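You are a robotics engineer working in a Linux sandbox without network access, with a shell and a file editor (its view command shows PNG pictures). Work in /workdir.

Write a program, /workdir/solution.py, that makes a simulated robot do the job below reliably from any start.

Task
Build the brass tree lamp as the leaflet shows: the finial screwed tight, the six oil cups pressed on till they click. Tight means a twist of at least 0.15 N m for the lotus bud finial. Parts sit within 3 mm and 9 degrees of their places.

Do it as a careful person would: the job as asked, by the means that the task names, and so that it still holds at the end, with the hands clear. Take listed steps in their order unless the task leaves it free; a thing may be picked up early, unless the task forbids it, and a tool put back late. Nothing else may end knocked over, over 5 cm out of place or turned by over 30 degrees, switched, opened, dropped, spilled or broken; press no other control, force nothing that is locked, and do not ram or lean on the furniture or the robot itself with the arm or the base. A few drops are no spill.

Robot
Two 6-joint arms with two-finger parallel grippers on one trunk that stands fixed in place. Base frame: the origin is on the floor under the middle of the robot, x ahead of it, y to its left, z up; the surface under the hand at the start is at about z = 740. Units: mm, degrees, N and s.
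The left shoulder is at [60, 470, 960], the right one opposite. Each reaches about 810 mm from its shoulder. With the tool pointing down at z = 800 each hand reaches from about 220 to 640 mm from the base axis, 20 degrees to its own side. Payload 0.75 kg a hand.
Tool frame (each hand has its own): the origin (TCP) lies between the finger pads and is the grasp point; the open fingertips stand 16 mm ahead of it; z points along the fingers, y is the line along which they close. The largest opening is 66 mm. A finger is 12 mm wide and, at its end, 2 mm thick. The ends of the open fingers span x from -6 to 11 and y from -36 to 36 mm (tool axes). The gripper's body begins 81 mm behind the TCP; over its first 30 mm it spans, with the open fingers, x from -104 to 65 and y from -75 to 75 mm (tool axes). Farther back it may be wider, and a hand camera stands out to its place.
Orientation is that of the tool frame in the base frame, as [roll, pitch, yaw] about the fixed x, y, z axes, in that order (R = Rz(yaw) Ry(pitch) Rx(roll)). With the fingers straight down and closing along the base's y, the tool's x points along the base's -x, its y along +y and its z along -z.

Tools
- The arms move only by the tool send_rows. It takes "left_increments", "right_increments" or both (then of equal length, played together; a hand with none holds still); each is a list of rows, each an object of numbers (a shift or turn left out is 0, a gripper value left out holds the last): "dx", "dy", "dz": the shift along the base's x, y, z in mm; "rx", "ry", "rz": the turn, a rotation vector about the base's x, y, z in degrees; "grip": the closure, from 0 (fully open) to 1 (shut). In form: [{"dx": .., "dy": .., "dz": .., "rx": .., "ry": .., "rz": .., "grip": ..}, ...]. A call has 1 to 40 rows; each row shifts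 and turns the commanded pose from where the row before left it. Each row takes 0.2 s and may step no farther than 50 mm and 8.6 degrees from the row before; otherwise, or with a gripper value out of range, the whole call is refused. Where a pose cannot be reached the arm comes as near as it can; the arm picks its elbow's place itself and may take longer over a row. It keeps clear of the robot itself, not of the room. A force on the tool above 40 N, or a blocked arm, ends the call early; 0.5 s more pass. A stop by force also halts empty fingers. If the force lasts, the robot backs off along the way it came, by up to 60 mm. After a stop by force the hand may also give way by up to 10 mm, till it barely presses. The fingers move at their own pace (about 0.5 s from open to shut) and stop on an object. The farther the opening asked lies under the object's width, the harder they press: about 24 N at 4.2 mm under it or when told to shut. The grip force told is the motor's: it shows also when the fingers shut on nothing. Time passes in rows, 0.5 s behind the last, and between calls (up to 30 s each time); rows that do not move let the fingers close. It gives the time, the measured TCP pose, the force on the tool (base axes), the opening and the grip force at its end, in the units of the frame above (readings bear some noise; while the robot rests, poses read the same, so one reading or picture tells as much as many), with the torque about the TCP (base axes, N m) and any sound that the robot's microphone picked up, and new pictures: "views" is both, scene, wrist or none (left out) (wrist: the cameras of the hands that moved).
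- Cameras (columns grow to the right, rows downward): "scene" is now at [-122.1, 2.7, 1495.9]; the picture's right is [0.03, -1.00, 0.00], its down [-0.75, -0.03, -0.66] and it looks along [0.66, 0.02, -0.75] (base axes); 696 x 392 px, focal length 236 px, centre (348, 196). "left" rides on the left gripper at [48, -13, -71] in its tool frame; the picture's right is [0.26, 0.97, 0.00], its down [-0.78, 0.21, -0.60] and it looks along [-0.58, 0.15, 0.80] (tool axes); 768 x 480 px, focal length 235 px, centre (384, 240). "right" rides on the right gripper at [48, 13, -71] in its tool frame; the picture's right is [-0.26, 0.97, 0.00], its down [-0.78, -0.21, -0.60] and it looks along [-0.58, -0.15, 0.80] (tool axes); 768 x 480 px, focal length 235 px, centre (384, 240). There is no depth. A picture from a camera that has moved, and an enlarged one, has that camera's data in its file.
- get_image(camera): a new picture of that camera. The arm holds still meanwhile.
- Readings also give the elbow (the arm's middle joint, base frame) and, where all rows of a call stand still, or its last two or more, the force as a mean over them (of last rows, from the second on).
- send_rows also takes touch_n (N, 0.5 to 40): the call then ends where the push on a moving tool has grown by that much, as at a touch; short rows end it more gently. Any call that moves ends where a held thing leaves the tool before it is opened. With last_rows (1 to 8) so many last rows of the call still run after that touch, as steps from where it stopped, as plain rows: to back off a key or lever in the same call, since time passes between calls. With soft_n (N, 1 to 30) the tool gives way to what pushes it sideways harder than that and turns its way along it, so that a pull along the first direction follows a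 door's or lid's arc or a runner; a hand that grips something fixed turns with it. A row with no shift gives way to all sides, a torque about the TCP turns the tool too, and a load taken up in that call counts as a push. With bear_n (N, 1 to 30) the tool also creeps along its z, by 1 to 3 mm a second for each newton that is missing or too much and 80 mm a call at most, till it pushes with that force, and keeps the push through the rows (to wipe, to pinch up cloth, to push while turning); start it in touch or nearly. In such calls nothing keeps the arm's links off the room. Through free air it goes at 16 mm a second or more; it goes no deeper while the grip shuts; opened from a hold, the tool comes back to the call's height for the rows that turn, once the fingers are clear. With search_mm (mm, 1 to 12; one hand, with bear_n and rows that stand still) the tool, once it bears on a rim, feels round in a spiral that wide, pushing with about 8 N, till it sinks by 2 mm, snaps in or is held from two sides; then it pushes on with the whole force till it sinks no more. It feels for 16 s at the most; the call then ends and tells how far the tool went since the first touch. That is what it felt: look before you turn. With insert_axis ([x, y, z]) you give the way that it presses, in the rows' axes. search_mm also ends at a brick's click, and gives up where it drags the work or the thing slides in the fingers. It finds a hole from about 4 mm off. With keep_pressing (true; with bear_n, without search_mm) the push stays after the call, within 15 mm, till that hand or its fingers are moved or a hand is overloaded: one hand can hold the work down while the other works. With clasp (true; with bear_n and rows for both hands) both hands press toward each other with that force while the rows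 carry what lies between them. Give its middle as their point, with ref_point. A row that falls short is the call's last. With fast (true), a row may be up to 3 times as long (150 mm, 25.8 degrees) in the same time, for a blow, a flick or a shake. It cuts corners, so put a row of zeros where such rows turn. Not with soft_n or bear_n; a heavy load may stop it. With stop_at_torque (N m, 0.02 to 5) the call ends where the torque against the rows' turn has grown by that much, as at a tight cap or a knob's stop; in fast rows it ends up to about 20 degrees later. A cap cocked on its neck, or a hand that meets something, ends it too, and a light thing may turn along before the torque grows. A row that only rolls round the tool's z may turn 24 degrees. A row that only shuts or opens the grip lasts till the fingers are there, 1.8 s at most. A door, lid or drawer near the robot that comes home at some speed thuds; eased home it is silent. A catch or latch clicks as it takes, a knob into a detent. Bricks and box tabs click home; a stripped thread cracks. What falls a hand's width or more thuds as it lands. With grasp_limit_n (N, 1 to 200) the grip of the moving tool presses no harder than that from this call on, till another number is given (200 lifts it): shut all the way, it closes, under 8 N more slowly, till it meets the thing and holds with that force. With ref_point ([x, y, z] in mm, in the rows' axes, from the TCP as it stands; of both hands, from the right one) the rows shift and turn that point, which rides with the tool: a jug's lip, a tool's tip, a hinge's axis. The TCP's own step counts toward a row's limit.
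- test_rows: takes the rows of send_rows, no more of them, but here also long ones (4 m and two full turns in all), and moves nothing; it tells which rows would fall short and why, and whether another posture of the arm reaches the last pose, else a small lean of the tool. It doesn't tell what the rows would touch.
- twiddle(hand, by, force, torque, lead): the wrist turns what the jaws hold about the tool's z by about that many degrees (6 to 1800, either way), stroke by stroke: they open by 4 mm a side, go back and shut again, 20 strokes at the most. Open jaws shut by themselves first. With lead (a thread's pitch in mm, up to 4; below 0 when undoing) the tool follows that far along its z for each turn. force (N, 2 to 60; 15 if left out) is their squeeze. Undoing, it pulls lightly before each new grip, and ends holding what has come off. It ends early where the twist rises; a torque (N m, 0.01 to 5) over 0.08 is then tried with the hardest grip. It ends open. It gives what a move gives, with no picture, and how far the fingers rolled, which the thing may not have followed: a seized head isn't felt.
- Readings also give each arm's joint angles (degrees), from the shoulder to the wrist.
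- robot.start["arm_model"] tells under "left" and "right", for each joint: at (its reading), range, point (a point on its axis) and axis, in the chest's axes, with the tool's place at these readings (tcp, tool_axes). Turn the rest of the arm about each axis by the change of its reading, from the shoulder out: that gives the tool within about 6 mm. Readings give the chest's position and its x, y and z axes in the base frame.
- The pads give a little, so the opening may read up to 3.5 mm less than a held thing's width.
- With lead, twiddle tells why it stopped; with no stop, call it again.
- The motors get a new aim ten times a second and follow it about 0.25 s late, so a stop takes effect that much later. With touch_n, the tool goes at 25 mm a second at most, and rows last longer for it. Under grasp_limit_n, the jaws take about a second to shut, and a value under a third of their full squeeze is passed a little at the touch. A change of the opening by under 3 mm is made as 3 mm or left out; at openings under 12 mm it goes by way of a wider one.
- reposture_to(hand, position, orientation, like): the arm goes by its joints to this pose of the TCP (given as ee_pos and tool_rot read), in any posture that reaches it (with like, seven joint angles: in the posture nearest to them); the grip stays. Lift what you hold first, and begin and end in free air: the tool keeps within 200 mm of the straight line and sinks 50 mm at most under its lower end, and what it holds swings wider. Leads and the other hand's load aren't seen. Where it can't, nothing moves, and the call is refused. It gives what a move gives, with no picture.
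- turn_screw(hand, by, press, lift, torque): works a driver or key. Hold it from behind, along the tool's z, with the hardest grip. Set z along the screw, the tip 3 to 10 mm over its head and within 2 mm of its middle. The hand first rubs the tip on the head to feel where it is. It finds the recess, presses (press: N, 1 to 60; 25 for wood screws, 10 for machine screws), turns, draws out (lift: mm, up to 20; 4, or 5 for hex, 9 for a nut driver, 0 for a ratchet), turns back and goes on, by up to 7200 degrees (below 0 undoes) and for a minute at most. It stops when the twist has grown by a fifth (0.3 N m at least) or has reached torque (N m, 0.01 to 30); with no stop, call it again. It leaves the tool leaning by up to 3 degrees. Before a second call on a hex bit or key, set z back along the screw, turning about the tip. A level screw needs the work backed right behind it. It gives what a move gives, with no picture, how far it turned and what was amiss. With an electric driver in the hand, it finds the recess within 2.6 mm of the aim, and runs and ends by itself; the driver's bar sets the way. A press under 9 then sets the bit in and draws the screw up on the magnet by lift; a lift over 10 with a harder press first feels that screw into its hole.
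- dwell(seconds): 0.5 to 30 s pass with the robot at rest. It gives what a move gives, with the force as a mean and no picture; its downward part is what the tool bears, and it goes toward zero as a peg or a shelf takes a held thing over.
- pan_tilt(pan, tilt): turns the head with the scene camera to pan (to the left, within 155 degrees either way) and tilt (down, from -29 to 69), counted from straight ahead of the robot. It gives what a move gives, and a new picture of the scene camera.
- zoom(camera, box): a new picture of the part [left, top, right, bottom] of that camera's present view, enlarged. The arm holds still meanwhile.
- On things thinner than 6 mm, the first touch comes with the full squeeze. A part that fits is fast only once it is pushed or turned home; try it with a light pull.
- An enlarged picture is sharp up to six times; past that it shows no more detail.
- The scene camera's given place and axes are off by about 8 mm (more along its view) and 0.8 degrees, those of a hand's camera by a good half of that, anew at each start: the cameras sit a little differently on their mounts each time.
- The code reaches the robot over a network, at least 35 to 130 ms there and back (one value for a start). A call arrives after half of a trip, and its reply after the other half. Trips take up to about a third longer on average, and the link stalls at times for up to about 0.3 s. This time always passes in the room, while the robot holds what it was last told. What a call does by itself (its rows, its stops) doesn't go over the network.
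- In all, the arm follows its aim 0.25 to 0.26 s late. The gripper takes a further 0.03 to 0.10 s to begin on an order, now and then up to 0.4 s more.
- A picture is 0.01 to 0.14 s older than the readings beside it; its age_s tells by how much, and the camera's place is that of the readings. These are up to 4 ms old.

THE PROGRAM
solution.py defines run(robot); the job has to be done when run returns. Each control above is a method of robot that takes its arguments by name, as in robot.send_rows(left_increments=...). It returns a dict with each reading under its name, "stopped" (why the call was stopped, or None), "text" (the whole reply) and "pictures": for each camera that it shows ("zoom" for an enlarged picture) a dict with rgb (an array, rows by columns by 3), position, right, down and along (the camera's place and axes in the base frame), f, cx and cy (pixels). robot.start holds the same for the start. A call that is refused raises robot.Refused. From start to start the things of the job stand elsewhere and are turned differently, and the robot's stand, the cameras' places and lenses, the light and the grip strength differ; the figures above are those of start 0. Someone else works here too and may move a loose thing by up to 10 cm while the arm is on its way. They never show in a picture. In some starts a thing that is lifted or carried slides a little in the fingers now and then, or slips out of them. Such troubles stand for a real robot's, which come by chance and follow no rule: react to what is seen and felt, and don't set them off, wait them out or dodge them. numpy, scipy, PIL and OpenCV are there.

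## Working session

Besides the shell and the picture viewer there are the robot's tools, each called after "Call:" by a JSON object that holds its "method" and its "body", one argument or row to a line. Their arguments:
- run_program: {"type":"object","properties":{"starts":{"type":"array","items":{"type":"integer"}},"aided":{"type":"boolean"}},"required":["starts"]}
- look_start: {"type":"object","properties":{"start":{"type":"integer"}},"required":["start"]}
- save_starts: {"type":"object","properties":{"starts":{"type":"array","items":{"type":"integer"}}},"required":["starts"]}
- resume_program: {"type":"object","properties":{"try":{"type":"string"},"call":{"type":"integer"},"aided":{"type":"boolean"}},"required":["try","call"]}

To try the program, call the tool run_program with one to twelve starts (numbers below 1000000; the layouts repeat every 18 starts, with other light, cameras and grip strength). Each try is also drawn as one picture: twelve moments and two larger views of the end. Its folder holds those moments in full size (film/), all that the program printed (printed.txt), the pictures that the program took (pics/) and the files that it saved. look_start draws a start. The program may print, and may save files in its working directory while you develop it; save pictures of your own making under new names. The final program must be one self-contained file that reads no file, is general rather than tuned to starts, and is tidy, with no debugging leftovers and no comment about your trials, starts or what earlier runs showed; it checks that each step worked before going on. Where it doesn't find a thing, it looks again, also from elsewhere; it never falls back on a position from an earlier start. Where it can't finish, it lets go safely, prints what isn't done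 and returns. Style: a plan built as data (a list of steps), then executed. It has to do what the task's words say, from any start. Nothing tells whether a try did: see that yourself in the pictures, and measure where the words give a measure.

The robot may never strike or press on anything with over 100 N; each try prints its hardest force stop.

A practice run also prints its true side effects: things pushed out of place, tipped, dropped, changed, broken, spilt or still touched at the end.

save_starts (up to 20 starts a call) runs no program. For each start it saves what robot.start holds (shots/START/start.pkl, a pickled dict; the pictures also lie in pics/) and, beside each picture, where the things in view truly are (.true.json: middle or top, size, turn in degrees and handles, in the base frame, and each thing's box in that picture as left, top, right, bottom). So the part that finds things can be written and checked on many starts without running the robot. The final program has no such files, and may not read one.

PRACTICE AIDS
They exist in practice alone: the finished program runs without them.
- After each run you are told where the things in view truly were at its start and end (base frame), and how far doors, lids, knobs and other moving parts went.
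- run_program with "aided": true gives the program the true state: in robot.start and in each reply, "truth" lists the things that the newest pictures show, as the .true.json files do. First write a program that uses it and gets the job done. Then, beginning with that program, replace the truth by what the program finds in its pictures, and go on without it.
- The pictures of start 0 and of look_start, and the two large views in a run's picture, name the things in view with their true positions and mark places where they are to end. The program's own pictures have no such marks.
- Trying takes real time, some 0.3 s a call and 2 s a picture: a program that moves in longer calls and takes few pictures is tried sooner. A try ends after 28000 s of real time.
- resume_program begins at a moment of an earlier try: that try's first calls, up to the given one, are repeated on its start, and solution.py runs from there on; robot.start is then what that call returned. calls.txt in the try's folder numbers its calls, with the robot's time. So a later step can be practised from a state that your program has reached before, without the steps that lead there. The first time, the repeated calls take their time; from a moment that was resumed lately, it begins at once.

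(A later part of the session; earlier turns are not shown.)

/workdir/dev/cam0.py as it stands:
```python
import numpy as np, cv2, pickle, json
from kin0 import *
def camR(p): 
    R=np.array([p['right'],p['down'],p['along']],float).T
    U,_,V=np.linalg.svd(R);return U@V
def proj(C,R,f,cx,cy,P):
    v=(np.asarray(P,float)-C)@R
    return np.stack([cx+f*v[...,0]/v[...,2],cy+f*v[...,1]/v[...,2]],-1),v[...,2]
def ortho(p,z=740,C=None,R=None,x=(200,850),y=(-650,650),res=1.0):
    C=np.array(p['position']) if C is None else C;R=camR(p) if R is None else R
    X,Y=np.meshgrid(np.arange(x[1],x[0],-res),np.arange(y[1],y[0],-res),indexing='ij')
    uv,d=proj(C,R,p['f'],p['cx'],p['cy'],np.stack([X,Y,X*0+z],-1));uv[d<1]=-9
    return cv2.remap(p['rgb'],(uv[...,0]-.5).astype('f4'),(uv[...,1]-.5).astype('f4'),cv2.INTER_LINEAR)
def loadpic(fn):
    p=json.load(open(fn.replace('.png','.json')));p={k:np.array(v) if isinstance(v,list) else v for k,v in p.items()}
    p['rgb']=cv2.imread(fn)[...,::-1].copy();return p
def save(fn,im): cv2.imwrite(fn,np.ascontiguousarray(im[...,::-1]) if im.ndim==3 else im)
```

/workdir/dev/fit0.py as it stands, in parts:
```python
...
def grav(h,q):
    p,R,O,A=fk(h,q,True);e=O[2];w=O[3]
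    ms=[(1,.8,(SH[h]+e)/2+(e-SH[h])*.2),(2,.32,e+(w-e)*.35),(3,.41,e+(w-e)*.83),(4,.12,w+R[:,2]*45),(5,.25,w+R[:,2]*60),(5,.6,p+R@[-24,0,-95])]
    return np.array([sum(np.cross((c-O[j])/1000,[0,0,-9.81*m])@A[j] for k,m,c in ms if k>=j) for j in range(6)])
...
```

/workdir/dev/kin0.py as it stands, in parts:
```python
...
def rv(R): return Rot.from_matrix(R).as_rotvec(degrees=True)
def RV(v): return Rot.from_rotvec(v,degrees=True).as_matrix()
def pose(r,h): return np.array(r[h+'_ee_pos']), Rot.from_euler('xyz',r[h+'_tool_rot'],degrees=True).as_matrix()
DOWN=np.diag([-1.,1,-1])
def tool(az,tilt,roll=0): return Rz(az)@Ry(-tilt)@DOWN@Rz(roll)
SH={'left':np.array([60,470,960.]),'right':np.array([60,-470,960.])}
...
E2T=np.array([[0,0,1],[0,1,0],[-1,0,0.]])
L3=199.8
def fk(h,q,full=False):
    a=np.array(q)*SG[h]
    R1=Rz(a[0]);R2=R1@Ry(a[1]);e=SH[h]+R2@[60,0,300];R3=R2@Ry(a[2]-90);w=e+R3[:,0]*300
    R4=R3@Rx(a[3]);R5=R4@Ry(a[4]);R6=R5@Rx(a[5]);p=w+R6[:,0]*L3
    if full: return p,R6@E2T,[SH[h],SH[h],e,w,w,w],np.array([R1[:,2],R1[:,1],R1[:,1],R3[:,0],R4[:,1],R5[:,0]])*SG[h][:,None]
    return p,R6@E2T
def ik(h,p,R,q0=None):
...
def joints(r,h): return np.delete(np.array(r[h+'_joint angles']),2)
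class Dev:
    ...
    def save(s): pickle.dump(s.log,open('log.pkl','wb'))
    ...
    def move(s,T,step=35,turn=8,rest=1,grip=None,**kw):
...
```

```bash
cd /workdir/dev; cat > fr0.py <<'E'
from cam0 import *
exec(open('fit0.py').read().split('for run in')[0])
for run in ['005_start5','005_start1']:
    L=pickle.load(open(f'../runs/{run}/log.pkl','rb'))
    for h in SH:
        Q=[];E=[];Dr=[];G=[];prev=None
        for e in L:
            q=ik(h,*pose(e['read'],h),joints(e['read'],h));qc=ik(h,*e['cmd'][h],q)
            if prev is not None:
                p0,R0=prev;p,R=e['cmd'][h];qb=ik(h,p+(p0-p)*.15,RV(rv(R0@R.T)*.15)@R,q)
                E.append(qc-q);Dr.append(qc-qb);G.append(grav(h,q))
            prev=e['cmd'][h]
        E,Dr,G=map(np.array,(E,Dr,G));print(run,h)
        for j in range(6):
            ok=np.abs(Dr[:,j])>(1 if j<3 else .6);s=np.sign(Dr[ok,j]);g=G[ok,j]
            A=np.c_[s,np.ones(ok.sum()),g,s*np.abs(g)];c=np.linalg.solve(A.T@A+np.eye(4)*1e-3,A.T@E[ok,j])
            print(j,ok.sum(),c,'rms %.3f'%np.std(E[ok,j]-A@c),'pos %.2f neg %.2f'%(E[ok,j][s>0].mean(),E[ok,j][s<0].mean()),'g %.2f %.2f'%(g.mean(),g.std()))
E
python3 fr0.py; cd ..; python3 -c "
import json,collections
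S=collections.Counter()
for i in range(18):
    for t in json.load(open(f'shots/{i}/pics/000_scene.true.json'))['things']: S[t['name'],tuple(t['size'])]+=1
for k in S:print(k,S[k])"
```

```text
005_start5 left
0 21 [0.27 0.38 0.   0.  ] rms 0.360 pos 0.64 neg 0.11 g 0.00 0.00
1 21 [ 1.5   1.37 -0.27 -0.08] rms 0.382 pos 0.62 neg -0.80 g 5.39 1.90
2 20 [-0.03 -3.32  0.88  0.15] rms 0.548 pos 0.77 neg -0.23 g 4.13 0.26
3 22 [ 0.2  -0.62  1.86 -0.33] rms 0.709 pos -0.55 neg -0.56 g 0.04 0.22
4 23 [ 0.13 -0.78  1.33 -0.13] rms 0.700 pos -0.39 neg -0.64 g 0.21 0.15
5 27 [ -0.03   0.67 -13.01   0.24] rms 0.723 pos 0.61 neg 0.70 g 0.00 0.01
005_start5 right
0 16 [0.08 0.44 0.   0.  ] rms 0.302 pos 0.53 neg 0.36 g 0.00 0.00
1 21 [ 0.76  1.17 -0.17  0.01] rms 0.415 pos 0.89 neg -0.50 g 6.02 1.33
2 22 [-1.33 -0.26  0.06  0.41] rms 0.475 pos 0.30 neg -0.34 g 4.03 0.26
3 21 [ 0.35 -0.97  0.96  1.07] rms 0.595 pos -0.50 neg -1.38 g 0.01 0.21
4 24 [ 0.12 -1.11  1.91  0.3 ] rms 0.637 pos -0.61 neg -0.64 g 0.23 0.14
5 25 [  0.36   1.2  -12.87   5.01] rms 0.748 pos 1.62 neg 0.75 g 0.00 0.01
005_start1 left
0 21 [0.17 0.7  0.   0.  ] rms 0.459 pos 0.87 neg 0.53 g 0.00 0.00
1 20 [ 1.41  1.55 -0.26 -0.1 ] rms 0.395 pos 0.72 neg -0.42 g 5.44 1.92
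2 20 [-0.61 -4.35  1.07  0.28] rms 0.527 pos 0.44 neg -0.41 g 4.13 0.26
3 22 [ 0.59 -1.    0.39 -2.22] rms 0.885 pos -0.82 neg -1.07 g 0.04 0.22
4 23 [ 0.23 -0.86  1.43 -0.69] rms 0.814 pos -0.47 neg -0.69 g 0.21 0.15
5 27 [  0.2    1.23 -16.33  -0.49] rms 0.958 pos 1.37 neg 1.05 g 0.00 0.01
005_start1 right
0 16 [0.21 0.35 0.   0.  ] rms 0.292 pos 0.56 neg 0.15 g 0.00 0.00
1 21 [ 0.2   1.   -0.15  0.11] rms 0.371 pos 0.93 neg -0.51 g 6.02 1.32
2 23 [-1.63 -1.8   0.47  0.54] rms 0.516 pos 0.64 neg -0.46 g 4.04 0.26
3 21 [ 0.4  -1.04  1.45  1.55] rms 0.650 pos -0.47 neg -1.51 g 0.00 0.21
4 24 [ 0.35 -1.29  2.16 -0.66] rms 0.695 pos -0.69 neg -0.58 g 0.23 0.14
5 25 [  0.42   1.14 -17.01   6.22] rms 0.843 pos 1.62 neg 0.60 g 0.00 0.01
('tree lamp foot', (126.0, 126.0, 230.0)) 18
('brass drip plate', (112.0, 112.0, 18.0)) 18
('brass spacer bead', (27.0, 27.0, 26.0)) 72
('long cross arm', (227.0, 24.0, 25.0)) 18
('middle cross arm', (179.0, 24.0, 25.0)) 18
('short cross arm', (131.0, 24.0, 25.0)) 18
('brass top bowl', (68.0, 68.0, 16.0)) 18
('lotus bud finial', (27.0, 27.0, 46.0)) 18
('brass oil cup', (38.0, 36.0, 27.0)) 90
```

```bash
cd /workdir/dev; python3 - <<'E'
from cam0 import *
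np.set_printoptions(precision=2,suppress=True,linewidth=200)
L=pickle.load(open(f'../runs/005_start1/log.pkl','rb'))
for h in SH:
    for e in L:
        p,R=pose(e['read'],h);pc,Rc=e['cmd'][h];q=ik(h,p,R,joints(e['read'],h));qc=ik(h,pc,Rc,q)
        print(h[0],pc-p,rv(Rc@R.T),rv(R.T@Rc),qc-q,e['read'][h+'_force'],e['read']['time_s'])
E
```

```text
l [0. 0. 0.] [0. 0. 0.] [0. 0. 0.] [0. 0. 0. 0. 0. 0.] [0.3, -0.2, 0.3] 0.0
l [-1.4  0.1 -1.7] [ 0.72 -1.56 -0.21] [-1.4  -1.    0.21] [ 0.74 -1.18  1.4  -0.97 -1.64  0.56] [3.1, -1.6, 1.6] 2.6
l [ 2.14 -1.37 -8.13] [0.42 0.6  0.02] [-0.7   0.21  0.08] [ 0.38  1.68 -0.32 -0.56 -0.62  0.81] [-0.2, -0.2, 1.5] 5.4
l [ 4.24 -3.44  3.71] [ 0.41 -1.49 -0.21] [-0.77 -1.35  0.18] [ 0.91 -0.35 -0.44 -0.84 -0.55  1.13] [-0.2, 1.2, -2.4] 7.5
l [ 3.1  -2.66 -1.8 ] [ 0.65 -1.08 -0.04] [-1.26 -0.07  0.03] [ 0.61  0.15  0.1  -0.87 -1.18  0.77] [-3.5, 0.1, -0.5] 9.5
l [ 1.4  -2.6   0.49] [-0.22 -2.07  0.47] [-2.07 -0.2   0.5 ] [ 0.98 -0.92  0.93  0.32 -2.5   0.16] [1.8, -0.2, 0.3] 11.7
l [ 2.8  -1.2  -3.57] [ 0.79 -0.01  0.31] [-0.8   0.05 -0.29] [ 0.69  0.95 -0.14 -0.84 -0.6   1.26] [-1.8, 1.0, -1.6] 14.9
l [ 0.87 -6.71 -0.58] [-0.03 -0.27  0.06] [-0.06 -0.27  0.01] [ 0.76  1.1  -0.98 -1.24  0.26  1.68] [-1.9, 2.0, -0.2] 17.2
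l [ 2.73 -0.74 -1.38] [ 0.41 -1.45  0.47] [-1.5   0.33  0.35] [ 0.39 -0.2   0.64 -0.36 -2.06  0.03] [-3.0, 0.9, -0.7] 20.0
l [ 0.11 -2.84  0.28] [ 0.43 -0.86  0.14] [-0.96 -0.14  0.07] [ 0.64 -0.07  0.04 -0.95 -0.6   0.81] [-3.8, 2.2, -1.4] 22.0
l [ 0.12 -2.22 -1.43] [-0.13 -0.47  0.19] [ 0.   -0.48 -0.2 ] [ 0.78  0.37  0.24 -1.49 -0.56  2.26] [1.2, -1.6, -0.9] 24.4
l [ 1.57 -1.8  -0.  ] [ 0.66 -1.33 -0.19] [-1.42  0.37  0.33] [ 0.57 -0.2   0.34 -1.23 -1.11  0.64] [-3.9, 2.3, -0.2] 27.2
l [-0.14  0.11  3.84] [ 0.72 -1.33  0.77] [-1.23 -1.11 -0.4 ] [ 0.66 -1.    0.51 -1.45 -0.9   1.9 ] [2.4, -0.4, 0.0] 29.6
l [ 2.61 -3.79 -2.32] [ 0.73 -0.55  0.23] [-0.84 -0.42  0.05] [ 0.89  0.64 -0.18 -1.66 -0.44  1.87] [-2.1, 1.8, -0.9] 31.4
l [ 1.66 -3.88  1.7 ] [-0.25 -1.05 -0.12] [ 0.73 -0.8  -0.05] [ 0.67 -0.19  0.11 -0.76 -0.8   1.26] [2.6, -1.3, -0.1] 33.2
l [ 2.38 -4.7  -3.5 ] [ 0.65 -0.19 -0.11] [-0.62  0.12  0.27] [ 0.83  1.42 -0.81 -1.11 -0.17  1.41] [-2.0, 1.8, -0.4] 35.8
l [ 0.69 -2.   -0.57] [ 0.92 -0.71  0.54] [-1.17 -0.52  0.05] [ 1.79 -0.38  0.47 -2.23 -1.41  3.03] [2.0, -0.7, -1.0] 39.0
l [ 1.27 -4.8  -0.05] [ 0.66 -0.71  0.38] [-0.94 -0.39  0.22] [ 1.02  0.55 -0.53 -2.81  0.03  2.9 ] [-2.4, 2.2, -1.1] 41.4
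l [-1.47 -4.9   2.23] [-0.09 -1.46  0.31] [-1.16 -0.84  0.43] [ 1.93 -0.4   0.29 -3.04 -2.    3.89] [2.2, -2.2, 0.7] 43.7
l [ 3.05 -0.5   1.4 ] [ 0.42 -0.58  0.89] [-0.6  -0.62 -0.74] [ 0.78  0.48 -0.42 -1.4  -0.01  2.38] [0.4, 0.3, -2.5] 46.5
l [ 4.34 -5.22 -3.66] [ 0.12  0.07 -0.45] [-0.08  0.07  0.46] [ 0.43  1.65 -1.04 -0.11 -0.49  0.07] [-1.7, 1.2, -0.6] 48.3
l [ 4.7  -0.47 -0.95] [-0.22  0.19  0.7 ] [-0.48  0.07 -0.58] [-0.13  1.03 -1.27  0.64  0.48 -0.14] [-3.4, 0.1, 0.3] 50.5
l [ 1.5  -3.34  4.25] [ 0.16 -0.31  0.  ] [-0.17 -0.28  0.13] [ 0.41  0.3  -1.14 -0.53  0.83  0.52] [-0.6, 0.6, -0.9] 52.9
l [ 0.05 -0.3  -2.88] [0.23 0.74 0.41] [-0.57  0.56 -0.37] [-0.1   0.73 -0.29  0.3   0.31  0.15] [2.7, -1.4, 1.2] 55.5
l [ 1.42 -3.12  1.87] [-0.22 -0.61 -0.01] [ 0.39 -0.51 -0.04] [ 0.45  0.06 -0.36 -0.5  -0.17  0.76] [2.6, -2.0, -0.5] 58.5
l [ 0.72  0.19 -7.27] [0.69 0.39 0.46] [-0.71  0.57  0.08] [ 0.27  1.53 -0.31 -1.55  0.5   2.  ] [-0.6, 0.5, 0.9] 61.0
l [ 4.07 -1.27 -3.5 ] [0.11 0.46 0.4 ] [-0.31  0.33 -0.43] [ 0.16  1.26 -1.05 -0.03  0.23  0.59] [-2.4, 0.3, 0.0] 63.9
l [ 2.6  -5.14  0.1 ] [ 0.55 -1.36 -0.44] [-1.33 -0.12  0.76] [ 0.9   0.06 -0.1  -0.96 -1.2   0.38] [-3.9, 1.1, -1.2] 67.3
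r [0. 0. 0.] [0. 0. 0.] [0. 0. 0.] [0. 0. 0. 0. 0. 0.] [-0.3, 0.6, -0.1] 0.0
r [-2.9 -3.7 -5. ] [-0.99 -0.68  0.2 ] [ 1.2 -0.1 -0.2] [ 0.15 -0.95  1.82 -1.1  -1.37 -0.02] [3.5, 2.1, 1.9] 2.6
r [ 4.15  3.12 -1.77] [-0.19  0.08 -0.51] [0.46 0.   0.3 ] [ 0.16  1.25 -1.38 -0.07  0.65  0.41] [-2.9, -2.7, 0.3] 5.4
r [-1.87 -0.75 -0.24] [-0.05  0.11  0.27] [-0.02  0.14 -0.26] [ 0.07 -0.29  0.32  0.12  0.05 -0.26] [2.0, 2.5, 0.3] 7.5
r [ 3.76  2.46 -3.14] [-0.58 -0.74 -0.16] [ 0.9  -0.15 -0.28] [ 0.5   0.79 -0.43 -1.2  -0.97  0.92] [-2.7, -0.8, -0.9] 9.5
r [ 2.21  2.07 11.08] [-0.06 -1.75 -0.37] [ 0.73 -1.64 -0.01] [ 0.68 -0.81 -0.86 -1.56  0.18  1.57] [-0.9, 0.1, -2.3] 11.7
r [-1.68 -0.83  2.24] [-0.02 -1.71 -0.74] [ 1.74 -0.28 -0.6 ] [ 0.72 -1.42  1.13 -0.54 -2.04  0.46] [2.6, 2.1, 0.2] 14.9
r [ 1.95  2.79 -5.59] [-1.11 -1.14 -0.56] [1.48 0.56 0.58] [ 1.31  0.42  0.67 -1.48 -1.68  2.23] [-1.9, -1.1, -1.3] 17.2
r [ 2.64 -0.35 -5.84] [-0.91  0.26 -1.09] [1.36 0.35 0.32] [ 0.58  1.38 -0.37 -2.61  0.49  3.21] [0.5, 1.0, 1.0] 20.0
r [ 0.42  4.7  -2.6 ] [-0.37  0.21 -0.22] [0.41 0.16 0.18] [ 0.56  0.96 -0.98 -0.25  0.47  0.83] [-3.7, -2.1, -0.4] 22.0
r [-1.24 -1.    6.54] [-0.33 -1.78 -0.26] [ 0.9  -1.59  0.09] [ 0.4  -1.39  0.96 -1.42 -1.03  1.27] [4.6, 1.3, -0.2] 24.4
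r [-1.91  1.77 -8.1 ] [-1.11  0.09 -0.45] [ 1.02  0.62 -0.08] [ 0.91  0.95  0.2  -2.86 -0.22  3.25] [1.0, 0.2, 0.7] 27.2
r [-1.46  0.29  0.51] [ 0.01 -0.28 -0.4 ] [ 0.17 -0.27  0.38] [ 0.39 -0.28  0.27 -0.41 -0.14  1.02] [1.7, 1.8, -0.5] 29.6
r [ 6.41 -1.2  -6.27] [-1.   -0.48 -0.18] [1.08 0.27 0.13] [ 0.04  1.44 -0.88 -1.33 -0.63  0.9 ] [-3.4, -1.0, 0.0] 31.4
r [ 2.99  1.24 -3.16] [-1.17 -0.81  0.25] [ 1.42  0.18 -0.19] [ 0.56  0.62 -0.44 -1.41 -0.47  0.69] [-4.0, -1.6, -0.8] 33.2
r [ 0.56 -1.21  1.94] [-0.11 -0.84 -0.52] [-0.12 -0.86  0.48] [ 0.05 -0.5   0.36 -0.64 -0.55  0.9 ] [2.2, 1.7, 0.2] 35.8
r [ 1.87  3.42 -4.52] [-0.92 -1.19  0.49] [ 1.49  0.47 -0.25] [ 0.89  0.45  0.18 -1.34 -1.24  1.  ] [-4.2, -1.8, -0.7] 39.0
r [ 2.95 -1.02 -0.26] [-0.62 -1.07 -0.67] [ 0.95 -0.91  0.48] [ 0.35  0.08  0.13 -1.87 -1.04  2.34] [2.6, 1.3, -0.8] 41.4
r [ 4.7   3.64 -2.91] [-0.53 -0.35 -0.35] [ 0.67 -0.26 -0.01] [ 0.76  1.3  -0.78 -2.4   0.04  2.79] [-2.2, -1.0, -1.0] 43.7
r [-0.07  2.6  -4.85] [-0.58 -0.17  0.31] [ 0.59  0.15 -0.3 ] [ 0.62  0.81  0.02 -0.55 -0.52  0.48] [-2.5, -1.7, -1.4] 46.5
r [ 0.74 -0.35 -1.81] [-0.12 -0.61 -0.3 ] [ 0.45 -0.51  0.13] [ 0.26  0.12  0.36 -1.08 -0.84  1.23] [2.7, 1.9, -0.3] 48.3
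r [ 4.05  1.23 -6.33] [-0.94 -1.01  0.19] [ 1.32  0.29 -0.32] [ 0.61  1.33 -0.16 -1.86 -1.44  1.52] [-1.9, -1.8, -0.6] 50.5
r [ 5.67 -1.26 -5.58] [-1.1  -0.13 -0.2 ] [0.99 0.4  0.37] [ 0.11  1.48 -0.89 -1.12 -0.42  0.91] [-2.0, -1.1, -0.7] 52.9
r [ 4.09  3.58 -4.72] [-0.35 -1.77 -0.42] [ 1.71  0.15 -0.69] [ 0.68  0.55  0.17  0.27 -2.62 -0.67] [-3.7, -1.8, 0.0] 55.5
r [ 4.93 -1.05 -3.83] [-0.7  -0.23 -0.91] [ 0.94 -0.12  0.69] [ 0.07  1.21 -0.97 -1.32  0.12  1.72] [-3.1, -1.3, 0.3] 58.5
r [ 1.67 -0.7   3.7 ] [ 0.61 -0.15 -0.58] [-0.55  0.4   0.52] [-0.44 -0.27 -0.37  0.61  0.37 -0.13] [1.6, 0.2, -0.2] 61.0
r [-0.09  1.61 -0.41] [-0.39 -0.96 -0.03] [ 0.71 -0.73 -0.18] [ 0.87 -0.23  0.44 -1.26 -0.91  1.46] [3.9, 1.7, 0.7] 63.9
r [ 4.28  1.39 -4.91] [-0.55 -1.15 -0.28] [ 1.25  0.08 -0.37] [ 0.45  0.67  0.07 -0.55 -1.94  0.12] [-3.4, -1.8, -0.5] 67.3
```

```bash
cd /workdir/dev; cat > fr0.py <<'E'
from cam0 import *
exec(open('fit0.py').read().split('for run in')[0])
OFF={'005_start5':{'left':[-0.4,-0.25,-0.04,1.05,0.22,1.62],'right':[-0.33,-0.16,-0.41,0.72,0.54,-1.91]},'005_start1':{'left':[-1.13,0.09,-0.09,3.06,-2.13,-0.87],'right':[-0.99,-0.06,0.06,2.38,-2.25,0.57]}}
for run in ['005_start5','005_start1']:
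    L=pickle.load(open(f'../runs/{run}/log.pkl','rb'))
    for h in SH:
        Q=[];E=[];Dr=[];G=[];prev=None
        for e in L:
            q=ik(h,*pose(e['read'],h),joints(e['read'],h))+OFF[run][h]
            if prev is None: ps,Rs=fk(h,q);pr,Rr=e['cmd'][h]
            p,R=e['cmd'][h];p=p-pr+ps;R=R@Rr.T@Rs
            qc=ik(h,p,R,q)
            if prev is not None:
                p0,R0=prev;qb=ik(h,p+(p0-p)*.15,RV(rv(R0@R.T)*.15)@R,q)
                E.append(qc-q);Dr.append(qc-qb);G.append(grav(h,q))
            prev=p,R
        E,Dr,G=map(np.array,(E,Dr,G));print(run,h)
        for j in range(6):
            ok=np.abs(Dr[:,j])>(1 if j<3 else .6);s=np.sign(Dr[ok,j]);g=G[ok,j]
            A=np.c_[s,np.ones(ok.sum()),g,s*np.abs(g)];c=np.linalg.solve(A.T@A+np.eye(4)*1e-1,A.T@E[ok,j])
            print(j,ok.sum(),c,'rms %.3f'%np.std(E[ok,j]-A@c),'pos %.2f+-%.2f neg %.2f+-%.2f'%(E[ok,j][s>0].mean(),E[ok,j][s>0].std(),E[ok,j][s<0].mean(),E[ok,j][s<0].std()),'g %.2f %.2f'%(g.mean(),g.std()))
E
python3 fr0.py
```

```text
005_start5 left
0 21 [0.33 0.33 0.   0.  ] rms 0.555 pos 0.67+-0.66 neg -0.00+-0.41 g 0.00 0.00
1 21 [ 0.8   0.82 -0.16  0.03] rms 0.328 pos 0.76+-0.42 neg -0.64+-0.33 g 5.37 1.90
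2 20 [ 0.09  0.2  -0.09  0.11] rms 0.364 pos 0.40+-0.31 neg -0.72+-0.40 g 4.14 0.26
3 22 [-0.03 -0.57  5.61  0.42] rms 0.845 pos -0.78+-1.53 neg -0.10+-1.58 g 0.04 0.23
4 23 [ 0.39 -0.46  1.1   0.72] rms 0.501 pos 0.33+-0.60 neg -0.79+-0.47 g 0.21 0.15
5 27 [-0.73  0.01 -0.99 -0.3 ] rms 1.188 pos -0.74+-1.14 neg 0.75+-1.26 g 0.00 0.01
005_start5 right
0 16 [0.06 0.47 0.   0.  ] rms 0.343 pos 0.54+-0.32 neg 0.41+-0.36 g 0.00 0.00
1 21 [ 0.6   1.18 -0.17  0.05] rms 0.290 pos 0.96+-0.34 neg -0.48+-0.35 g 6.02 1.34
2 22 [-0.4   0.05 -0.07  0.19] rms 0.339 pos 0.11+-0.22 neg -0.61+-0.40 g 4.05 0.26
3 21 [ 0.43 -1.    3.36 -0.53] rms 0.414 pos -0.92+-0.97 neg -1.03+-0.79 g -0.00 0.21
4 26 [ 0.03 -0.36  1.51  0.38] rms 0.394 pos 0.00+-0.51 neg 0.01+-0.36 g 0.24 0.15
5 25 [-0.11  0.94 -0.11  0.19] rms 0.696 pos 0.83+-0.73 neg 1.06+-0.66 g 0.00 0.01
005_start1 left
0 20 [0.08 1.12 0.   0.  ] rms 1.103 pos 1.20+-1.26 neg 1.05+-0.88 g 0.00 0.00
1 22 [-1.26  1.2  -0.03  0.37] rms 0.748 pos 2.01+-0.93 neg 1.07+-0.84 g 5.41 1.84
2 20 [-0.96  3.19 -1.27  0.42] rms 1.523 pos -1.15+-1.11 neg -2.94+-1.82 g 4.13 0.27
3 22 [-0.21 -0.05  9.68  2.56] rms 1.612 pos -0.46+-2.48 neg 0.29+-2.89 g 0.01 0.22
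4 23 [ 1.32  1.94 -0.27  0.54] rms 2.252 pos 3.34+-2.53 neg 0.42+-1.62 g 0.25 0.15
5 26 [-1.31 -0.94 -2.03 -0.03] rms 2.616 pos -2.28+-2.43 neg 0.37+-2.83 g 0.01 0.02
005_start1 right
0 15 [0.05 0.29 0.   0.  ] rms 0.424 pos 0.34+-0.57 neg 0.25+-0.12 g 0.00 0.00
1 21 [-0.29  2.28 -0.18  0.25] rms 0.721 pos 2.49+-0.82 neg 0.47+-0.65 g 6.04 1.33
2 21 [ 2.08 -3.4   0.4  -0.26] rms 1.058 pos -0.77+-0.85 neg -2.84+-1.20 g 4.04 0.25
3 21 [ 0.67  0.15  4.36 -2.37] rms 1.209 pos 0.08+-1.95 neg 0.18+-1.32 g -0.01 0.21
4 26 [ 1.96  1.31  1.04 -3.7 ] rms 1.388 pos 2.75+-1.69 neg 1.18+-0.99 g 0.26 0.14
5 24 [-0.16 -0.83 -1.32  1.17] rms 1.740 pos -0.99+-1.47 neg -0.70+-1.99 g 0.01 0.01
```

```bash
cd /workdir/dev; cat > fr0.py <<'E'
from cam0 import *
exec(open('fit0.py').read().split('for run in')[0])
for run in ['005_start5','005_start1']:
    L=pickle.load(open(f'../runs/{run}/log.pkl','rb'))
    for h in SH:
        A=[];b=[];prev=None;W=[]
        for e in L:
            q=ik(h,*pose(e['read'],h),joints(e['read'],h))
            p,R=e['cmd'][h];qc=ik(h,p,R,q)
            if prev is not None:
                p0,R0=prev;qb=ik(h,p+(p0-p)*.15,RV(rv(R0@R.T)*.15)@R,q)
                _,_,O,Ax=fk(h,q,True);J=np.array([np.r_[np.cross(Ax[j],p-O[j])*np.pi/180,Ax[j]] for j in range(6)]).T
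                s=np.tanh((qc-qb)/.7);g=grav(h,q)
                A.append(np.c_[-np.linalg.inv(J),np.diag(s),np.diag(g),np.diag(s*abs(g))[:,1:2],np.diag(qc-qb)/5]);b.append(qc-q)
            prev=p,R
        A=np.array(A);b=np.array(b);M=A.reshape(-1,A.shape[2])
        c=np.linalg.solve(M.T@M+np.eye(M.shape[1])*1e-2,M.T@b.ravel());r=b-A@c
        print(run,h,'init',c[:6],'start',rv(DOWN@L[0]['cmd'][h][1].T),'\n  fr',c[6:12],'g',c[12:18],c[18],'vel',c[19:],'rms',r.std(0))
E
python3 fr0.py
```

```text
005_start5 left init [ 1.97 -1.    3.72 -0.38 -0.45 -0.58] start [-0.4 -0.4  0. ] 
  fr [ 0.47  1.15  0.79 -0.03  0.49 -0.18] g [ 0.   -0.06 -0.07  2.26 -1.29 -6.34] -0.05843742541326227 vel [-0.42 -0.08 -0.34  0.24 -0.5   0.05] rms [0.37 0.4  0.4  0.53 0.57 0.6 ]
005_start5 right init [ 1.45  0.49  7.3   0.64 -0.04  0.48] start [ 0.3 -0.3 -0.1] 
  fr [0.23 0.75 0.47 0.33 0.04 0.32] g [ 0.   -0.07 -0.22  2.04  1.54 -1.87] 0.02583967011806598 vel [-0.35 -0.18 -0.29  0.02  0.23 -0.16] rms [0.25 0.39 0.41 0.42 0.54 0.47]
005_start1 left init [ 2.29 -0.26  5.88 -0.64 -0.53 -0.69] start [-0.5 -0.3  0. ] 
  fr [0.54 0.94 0.64 0.07 0.49 0.05] g [ 0.   -0.08 -0.16  1.11 -1.22 -7.68] -0.00896523813044496 vel [-0.59 -0.2  -0.29  0.11 -0.47 -0.02] rms [0.31 0.33 0.37 0.6  0.53 0.68]
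005_start1 right init [-0.12  0.09  6.83  0.63  0.08  0.51] start [ 0.6 -0.4 -0. ] 
  fr [ 0.07  0.33  0.59  0.36 -0.04  0.36] g [ 0.   -0.11 -0.12  2.39  1.31 -2.48] 0.11453763181394071 vel [ 0.17 -0.22 -0.21  0.13  0.23 -0.13] rms [0.32 0.36 0.43 0.46 0.6  0.6 ]
```

```bash
cd /workdir; sed -i 's/^L3=199.8/L3=199.75/' dev/kin0.py; cat > solution.py <<'E'
import sys;sys.path.insert(0,'/workdir/dev')
from kin0 import *
def run(robot):
    D=Dev(robot)
    try:
        D.move({'left':([470,200,860],tool(-35,50)),'right':([380,-300,1000],tool(10,30))},rest=5)
        q0={h:ik(h,*D.cmd[h]) for h in SH}
        for j in range(6):
            e=np.eye(6)[j]
            for a in [-3,0,0,.3,.6,.3,0,-.3,-.6,-.9,-1.2,-1.5,-1.8,-1.8,-1.5,-1.2,-.9,-.6,-.3,0,.3]:
                D.move({h:fk(h,q0[h]+e*a) for h in SH},rest=0);D.log[-1]['tag']=(j,a)
    finally: D.save()
E
```

```text
(no output)
```

Call:
{"method": "run_program", "body": {
  "starts": [5,1,2,3]
}}

```text
start 5: the program ran to its end; ended at 101 s after 127 calls; force stops 0; side effects: none; picture: runs/006_start5/film.png
truly, at the start (base frame, mm): tree lamp foot middle [529.0, 3.0, 864.0], turned -111.0 degrees; brass drip plate middle [590.0, -155.0, 758.0], turned -90.0 degrees; brass spacer bead middle [579.0, 367.0, 762.0], turned 76.0 degrees; long cross arm middle [510.0, 145.0, 761.0], turned 0.0 degrees; brass spacer bead middle [454.0, 306.0, 762.0], turned -139.0 degrees; middle cross arm middle [525.0, 215.0, 761.0], turned 0.0 degrees; brass spacer bead middle [497.0, 360.0, 762.0], turned -101.0 degrees; short cross arm middle [605.0, 294.0, 761.0], turned 179.0 degrees; brass spacer bead middle [349.0, 269.0, 762.0], turned 77.0 degrees; brass top bowl middle [584.0,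 -285.0, 757.0], turned 18.0 degrees; lotus bud finial middle [584.0, -368.0, 762.0], turned -72.0 degrees; brass oil cup middle [416.0, -393.0, 755.0], turned 0.0 degrees; brass oil cup middle [466.0, -262.0, 762.0], turned 42.0 degrees; brass oil cup middle [473.0, -402.0, 754.0], turned -101.0 degrees; brass oil cup middle [468.0, -189.0, 762.0], turned -30.0 degrees; brass oil cup middle [389.0, -17.0, 762.0], turned -154.0 degrees
truly, at the end (base frame, mm): tree lamp foot middle [529.0, 3.0, 864.0], turned -111.0 degrees; brass drip plate middle [590.0, -155.0, 758.0], turned -90.0 degrees; brass spacer bead middle [579.0, 367.0, 762.0], turned 76.0 degrees; long cross arm middle [510.0, 145.0, 761.0], turned 0.0 degrees; brass spacer bead middle [454.0, 306.0, 762.0], turned -139.0 degrees; middle cross arm middle [525.0, 215.0, 761.0], turned 0.0 degrees; brass spacer bead middle [497.0, 360.0, 762.0], turned -101.0 degrees; short cross arm middle [605.0, 294.0, 761.0], turned 179.0 degrees; brass spacer bead middle [349.0, 269.0, 762.0], turned 77.0 degrees; brass top bowl middle [584.0, -285.0, 757.0], turned 18.0 degrees; lotus bud finial middle [584.0, -368.0, 762.0], turned -72.0 degrees; brass oil cup middle [416.0, -393.0, 755.0], turned 0.0 degrees; brass oil cup middle [466.0, -262.0, 762.0], turned 42.0 degrees; brass oil cup middle [473.0, -402.0, 754.0], turned -101.0 degrees; brass oil cup middle [468.0, -189.0, 762.0], turned -30.0 degrees; brass oil cup middle [389.0, -17.0, 762.0], turned -154.0 degrees

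start 1: the program ran to its end; ended at 103 s after 127 calls; force stops 0; side effects: none; picture: runs/006_start1/film.png
truly, at the start (base frame, mm): tree lamp foot middle [518.0, 42.0, 864.0], turned -91.0 degrees; brass drip plate middle [574.0, -129.0, 758.0], turned -91.0 degrees; brass spacer bead middle [622.0, 380.0, 762.0], turned 164.0 degrees; long cross arm middle [500.0, 173.0, 761.0], turned -1.0 degrees; brass spacer bead middle [345.0, 118.0, 762.0], turned -172.0 degrees; middle cross arm middle [517.0, 242.0, 761.0], turned -1.0 degrees; brass spacer bead middle [470.0, 424.0, 762.0], turned -157.0 degrees; short cross arm middle [553.0, 311.0, 761.0], turned -1.0 degrees; brass spacer bead middle [377.0, 479.0, 753.0], turned 72.0 degrees; brass top bowl middle [393.0, -331.0, 757.0], turned -101.0 degrees; lotus bud finial middle [328.0, -134.0, 762.0], turned 69.0 degrees; brass oil cup middle [592.0, -338.0, 762.0], turned -172.0 degrees; brass oil cup middle [383.0, 19.0, 762.0], turned 147.0 degrees; brass oil cup middle [533.0, -263.0, 762.0], turned 156.0 degrees; brass oil cup middle [456.0, -232.0, 762.0], turned 151.0 degrees; brass oil cup middle [448.0, -88.0, 762.0], turned 73.0 degrees
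truly, at the end (base frame, mm): tree lamp foot middle [518.0, 42.0, 864.0], turned -91.0 degrees; brass drip plate middle [574.0, -129.0, 758.0], turned -91.0 degrees; brass spacer bead middle [622.0, 380.0, 762.0], turned 164.0 degrees; long cross arm middle [500.0, 173.0, 761.0], turned -1.0 degrees; brass spacer bead middle [345.0, 118.0, 762.0], turned -172.0 degrees; middle cross arm middle [517.0, 242.0, 761.0], turned -1.0 degrees; brass spacer bead middle [470.0, 424.0, 762.0], turned -157.0 degrees; short cross arm middle [553.0, 311.0, 761.0], turned -1.0 degrees; brass spacer bead middle [377.0, 479.0, 753.0], turned 72.0 degrees; brass top bowl middle [393.0, -331.0, 757.0], turned -101.0 degrees; lotus bud finial middle [328.0, -134.0, 762.0], turned 69.0 degrees; brass oil cup middle [592.0, -338.0, 762.0], turned -172.0 degrees; brass oil cup middle [383.0, 19.0, 762.0], turned 147.0 degrees; brass oil cup middle [533.0, -263.0, 762.0], turned 156.0 degrees; brass oil cup middle [456.0, -232.0, 762.0], turned 151.0 degrees; brass oil cup middle [448.0, -88.0, 762.0], turned 73.0 degrees

start 2: the program ran to its end; ended at 112 s after 127 calls; force stops 0; side effects: none; picture: runs/006_start2/film.png
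truly, at the start (base frame, mm): tree lamp foot middle [480.0, 15.0, 864.0], turned -90.0 degrees; brass drip plate middle [540.0, -155.0, 758.0], turned -90.0 degrees; brass spacer bead middle [355.0, 333.0, 762.0], turned -169.0 degrees; long cross arm middle [460.0, 145.0, 761.0], turned 0.0 degrees; brass spacer bead middle [406.0, 372.0, 762.0], turned 40.0 degrees; middle cross arm middle [305.0, 185.0, 761.0], turned -87.0 degrees; brass spacer bead middle [337.0, 432.0, 753.0], turned 10.0 degrees; short cross arm middle [497.0, 235.0, 761.0], turned 175.0 degrees; brass spacer bead middle [510.0, 351.0, 762.0], turned 141.0 degrees; brass top bowl middle [417.0, -390.0, 754.0], turned -8.0 degrees; lotus bud finial middle [411.0, -116.0, 762.0], turned 167.0 degrees; brass oil cup middle [315.0, -352.0, 762.0], turned 2.0 degrees; brass oil cup middle [466.0, -300.0, 762.0], turned -80.0 degrees; brass oil cup middle [635.0, -368.0, 755.0], turned -76.0 degrees; brass oil cup middle [399.0, -265.0, 762.0], turned -93.0 degrees; brass oil cup middle [302.0, -100.0, 762.0], turned -4.0 degrees
truly, at the end (base frame, mm): tree lamp foot middle [480.0, 15.0, 864.0], turned -90.0 degrees; brass drip plate middle [540.0, -155.0, 758.0], turned -90.0 degrees; brass spacer bead middle [355.0, 333.0, 762.0], turned -169.0 degrees; long cross arm middle [460.0, 145.0, 761.0], turned 0.0 degrees; brass spacer bead middle [406.0, 372.0, 762.0], turned 40.0 degrees; middle cross arm middle [305.0, 185.0, 761.0], turned -87.0 degrees; brass spacer bead middle [337.0, 432.0, 753.0], turned 10.0 degrees; short cross arm middle [497.0, 235.0, 761.0], turned 175.0 degrees; brass spacer bead middle [510.0, 351.0, 762.0], turned 141.0 degrees; brass top bowl middle [417.0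, -390.0, 754.0], turned -8.0 degrees; lotus bud finial middle [411.0, -116.0, 762.0], turned 167.0 degrees; brass oil cup middle [315.0, -352.0, 762.0], turned 2.0 degrees; brass oil cup middle [466.0, -300.0, 762.0], turned -80.0 degrees; brass oil cup middle [635.0, -368.0, 755.0], turned -76.0 degrees; brass oil cup middle [399.0, -265.0, 762.0], turned -93.0 degrees; brass oil cup middle [302.0, -100.0, 762.0], turned -4.0 degrees

start 3: the program ran to its end; ended at 111 s after 127 calls; force stops 0; side effects: none; picture: runs/006_start3/film.png
truly, at the start (base frame, mm): tree lamp foot middle [460.0, 28.0, 864.0], turned -91.0 degrees; brass drip plate middle [516.0, -144.0, 758.0], turned -91.0 degrees; brass spacer bead middle [349.0, 454.0, 752.0], turned -5.0 degrees; long cross arm middle [442.0, 158.0, 761.0], turned -1.0 degrees; brass spacer bead middle [423.0, 388.0, 762.0], turned 170.0 degrees; middle cross arm middle [459.0, 228.0, 761.0], turned -1.0 degrees; brass spacer bead middle [579.0, 345.0, 762.0], turned -32.0 degrees; short cross arm middle [495.0, 297.0, 761.0], turned -1.0 degrees; brass spacer bead middle [277.0, 310.0, 762.0], turned -83.0 degrees; brass top bowl middle [530.0, -305.0, 757.0], turned 99.0 degrees; lotus bud finial middle [311.0, -316.0, 762.0], turned 174.0 degrees; brass oil cup middle [342.0, 92.0, 762.0], turned -18.0 degrees; brass oil cup middle [368.0, -253.0, 762.0], turned -13.0 degrees; brass oil cup middle [320.0, -46.0, 762.0], turned 123.0 degrees; brass oil cup middle [316.0, 211.0, 762.0], turned 150.0 degrees; brass oil cup middle [418.0, -100.0, 762.0], turned 102.0 degrees
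truly, at the end (base frame, mm): tree lamp foot middle [460.0, 28.0, 864.0], turned -91.0 degrees; brass drip plate middle [516.0, -144.0, 758.0], turned -91.0 degrees; brass spacer bead middle [349.0, 454.0, 752.0], turned -5.0 degrees; long cross arm middle [442.0, 158.0, 761.0], turned -1.0 degrees; brass spacer bead middle [423.0, 388.0, 762.0], turned 170.0 degrees; middle cross arm middle [459.0, 228.0, 761.0], turned -1.0 degrees; brass spacer bead middle [579.0, 345.0, 762.0], turned -32.0 degrees; short cross arm middle [495.0, 297.0, 761.0], turned -1.0 degrees; brass spacer bead middle [277.0, 310.0, 762.0], turned -83.0 degrees; brass top bowl middle [530.0, -305.0, 757.0], turned 99.0 degrees; lotus bud finial middle [311.0, -316.0, 762.0], turned 174.0 degrees; brass oil cup middle [342.0, 92.0, 762.0], turned -18.0 degrees; brass oil cup middle [368.0, -253.0, 762.0], turned -13.0 degrees; brass oil cup middle [320.0, -46.0, 762.0], turned 123.0 degrees; brass oil cup middle [316.0, 211.0, 762.0], turned 150.0 degrees; brass oil cup middle [418.0, -100.0, 762.0], turned 102.0 degrees
```

```bash
cd /workdir/dev; ls -l --time-style=full-iso ../runs/006*/{solution.py,log.pkl} | cut -c30-; python3 - <<'E'
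from cam0 import *
np.set_printoptions(precision=2,suppress=True,linewidth=250,floatmode='fixed')
for run in ['006_start5','006_start3']:
  L=pickle.load(open(f'../runs/{run}/log.pkl','rb'))
  for h in SH:
    print(run,h,joints(L[1]['read'],h))
    q0=ik(h,*L[1]['cmd'][h])
    for j in range(6):
        es=[e for e in L if e.get('tag',(9,))[0]==j]
        if j==0 and h=='left':print(' ',np.array([e['tag'][1] for e in es]))
        print(j,np.array([(ik(h,*e['cmd'][h])-ik(h,*pose(e['read'],h)))[j] for e in es]))
E
```

```text
395 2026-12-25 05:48:02.468307275 +0000 ../runs/006_start1/log.pkl
511 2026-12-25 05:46:22.736563480 +0000 ../runs/006_start1/solution.py
984 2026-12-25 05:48:08.324380006 +0000 ../runs/006_start2/log.pkl
511 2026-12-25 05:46:21.880000061 +0000 ../runs/006_start2/solution.py
953 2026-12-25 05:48:06.891687158 +0000 ../runs/006_start3/log.pkl
511 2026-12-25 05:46:21.101065217 +0000 ../runs/006_start3/solution.py
157 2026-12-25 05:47:56.972519183 +0000 ../runs/006_start5/log.pkl
511 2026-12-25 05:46:20.444954156 +0000 ../runs/006_start5/solution.py
006_start5 left [ 32.30  18.00 122.90 -14.90 -11.50  12.80]
  [-3.00  0.00  0.00  0.30  0.60  0.30  0.00 -0.30 -0.60 -0.90 -1.20 -1.50 -1.80 -1.80 -1.50 -1.20 -0.90 -0.60 -0.30  0.00  0.30]
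0 [0.31 0.93 0.84 0.91 0.77 0.58 0.38 0.58 0.65 0.42 0.38 0.48 0.47 0.48 0.71 0.38 0.58 0.54 0.61 0.58 0.75]
1 [-1.10  1.23  1.21  1.19  1.13  0.79  0.47  0.17 -0.16 -0.44 -0.71 -0.99 -1.24 -1.23 -0.92 -0.60 -0.27  0.04  0.31  0.61  0.89]
2 [-0.85  0.25  0.19 -0.14  0.09 -0.25 -0.52 -0.71 -0.92 -0.69 -0.79 -0.55 -0.71 -0.67 -0.35 -0.10  0.04 -0.07 -0.06 -0.03  0.05]
3 [6.88 6.46 6.28 6.58 6.49 6.73 6.43 7.08 5.21 5.99 5.95 5.56 6.86 6.79 7.26 7.56 6.37 6.85 5.13 5.71 6.50]
4 [-0.10  0.38  0.41  0.67  0.25  0.39 -0.04 -0.09 -0.43 -0.25 -0.56  0.01 -0.29 -0.33  0.06  0.29  0.07  0.41  0.36  0.34  0.61]
5 [-6.00 -6.29 -7.03 -5.70 -5.03 -5.49 -5.73 -7.42 -5.75 -5.46 -6.99 -6.87 -5.37 -4.95 -6.26 -5.16 -5.26 -5.74 -5.35 -4.91 -4.85]
006_start5 right [ 34.30 -13.80 122.00 -15.60  46.00  32.30]
0 [0.39 1.12 1.00 0.92 0.66 0.36 0.27 0.26 0.34 0.22 0.36 0.32 0.32 0.33 0.44 0.57 0.58 0.71 0.38 0.53 0.61]
1 [-0.56  1.37  1.30  1.20  1.26  0.96  0.63  0.37  0.11 -0.14 -0.54 -0.44 -0.63 -0.59 -0.30 -0.01  0.34  0.60  0.90  0.96  1.15]
2 [-0.73  0.40  0.36  0.33  0.38  0.05 -0.22 -0.38 -0.36 -0.46 -0.54 -0.12 -0.36 -0.36  0.03  0.30  0.24  0.37  0.40  0.50  0.52]
3 [-1.58 -1.18 -1.17 -0.79 -1.68 -1.39 -1.51 -1.45 -1.00 -1.47 -1.58 -1.44 -1.22 -1.08 -0.98 -0.66 -0.92 -0.75 -1.45 -1.21 -1.20]
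4 [-0.82 -0.08 -0.47 -0.09  0.19 -0.12 -0.43 -0.65 -0.97 -0.67 -1.01 -0.82 -0.60 -0.67 -0.21 -0.00 -0.33 -0.01  0.12 -0.15 -0.18]
5 [1.18 2.52 2.52 1.46 1.60 1.30 1.19 1.45 1.28 0.98 0.65 1.23 1.25 1.35 1.81 1.05 1.22 1.52 1.78 2.03 2.52]
006_start3 left [ 35.40  12.70 121.40 -30.50   1.90  34.90]
  [-3.00  0.00  0.00  0.30  0.60  0.30  0.00 -0.30 -0.60 -0.90 -1.20 -1.50 -1.80 -1.80 -1.50 -1.20 -0.90 -0.60 -0.30  0.00  0.30]
0 [-2.78 -2.24 -2.34 -2.41 -2.46 -2.74 -2.80 -2.82 -2.84 -2.75 -2.86 -2.68 -2.82 -2.81 -2.52 -2.47 -2.49 -2.63 -2.56 -2.44 -2.63]
1 [3.98 6.20 6.03 6.12 6.04 5.72 5.41 5.11 4.83 4.56 4.28 4.00 3.83 3.87 4.16 4.43 4.75 5.05 5.35 5.64 5.93]
2 [0.80 1.75 1.75 1.64 1.67 1.34 1.07 0.97 0.99 0.94 0.93 1.06 1.30 1.36 1.65 1.83 1.71 1.88 1.80 1.60 1.73]
3 [209.98 210.20 213.94 213.78 211.02 209.89 207.96 210.75 212.59 209.73 210.70 210.40 212.33 212.44 209.40 209.70 212.04 211.81 209.28 212.29 213.98]
4 [ 5.12 10.25 10.38 10.66 11.27 11.09 10.80 10.28  9.86  9.45  8.23  7.66  7.20  7.20  7.50  8.12  8.42  9.18 10.16 10.40 11.21]
5 [-200.84 -199.66 -197.73 -199.78 -203.05 -203.35 -199.59 -201.03 -199.60 -201.33 -203.46 -202.21 -203.82 -206.90 -206.75 -203.03 -201.75 -202.85 -204.59 -204.68 -201.98]
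006_start3 right [ 34.20 -13.60 121.70 -15.50  46.20  32.10]
0 [0.20 0.56 0.54 0.72 0.34 0.09 0.21 0.40 0.53 0.52 0.55 0.27 0.49 0.47 0.47 0.34 0.63 0.36 0.48 0.44 0.33]
1 [-0.57  1.06  1.03  1.01  1.17  0.86  0.56  0.30 -0.00 -0.30 -0.58 -0.58 -0.66 -0.65 -0.30  0.02  0.27  0.56  0.89  1.16  1.20]
2 [-0.71  0.21  0.22  0.37  0.30  0.01 -0.26 -0.53 -0.83 -0.55 -0.54 -0.33 -0.43 -0.37 -0.06  0.17  0.38  0.17  0.40  0.36  0.40]
3 [-1.51 -0.75 -0.72 -0.83 -1.01 -1.30 -1.03 -1.34 -1.21 -1.34 -0.94 -1.09 -0.93 -0.76 -1.07 -0.76 -0.98 -1.09 -0.89 -1.12 -0.79]
4 [ 0.11  0.06  0.06  0.37 -0.11 -0.45 -0.07 -0.36 -0.07 -0.30  0.07 -0.29 -0.19  0.01  0.07  0.11  0.33  0.38  0.44  0.27  0.21]
5 [1.57 1.72 1.76 1.71 1.90 1.41 1.31 1.18 1.20 1.25 1.10 1.15 1.03 1.00 1.48 1.16 1.69 1.46 1.75 1.78 2.08]
```

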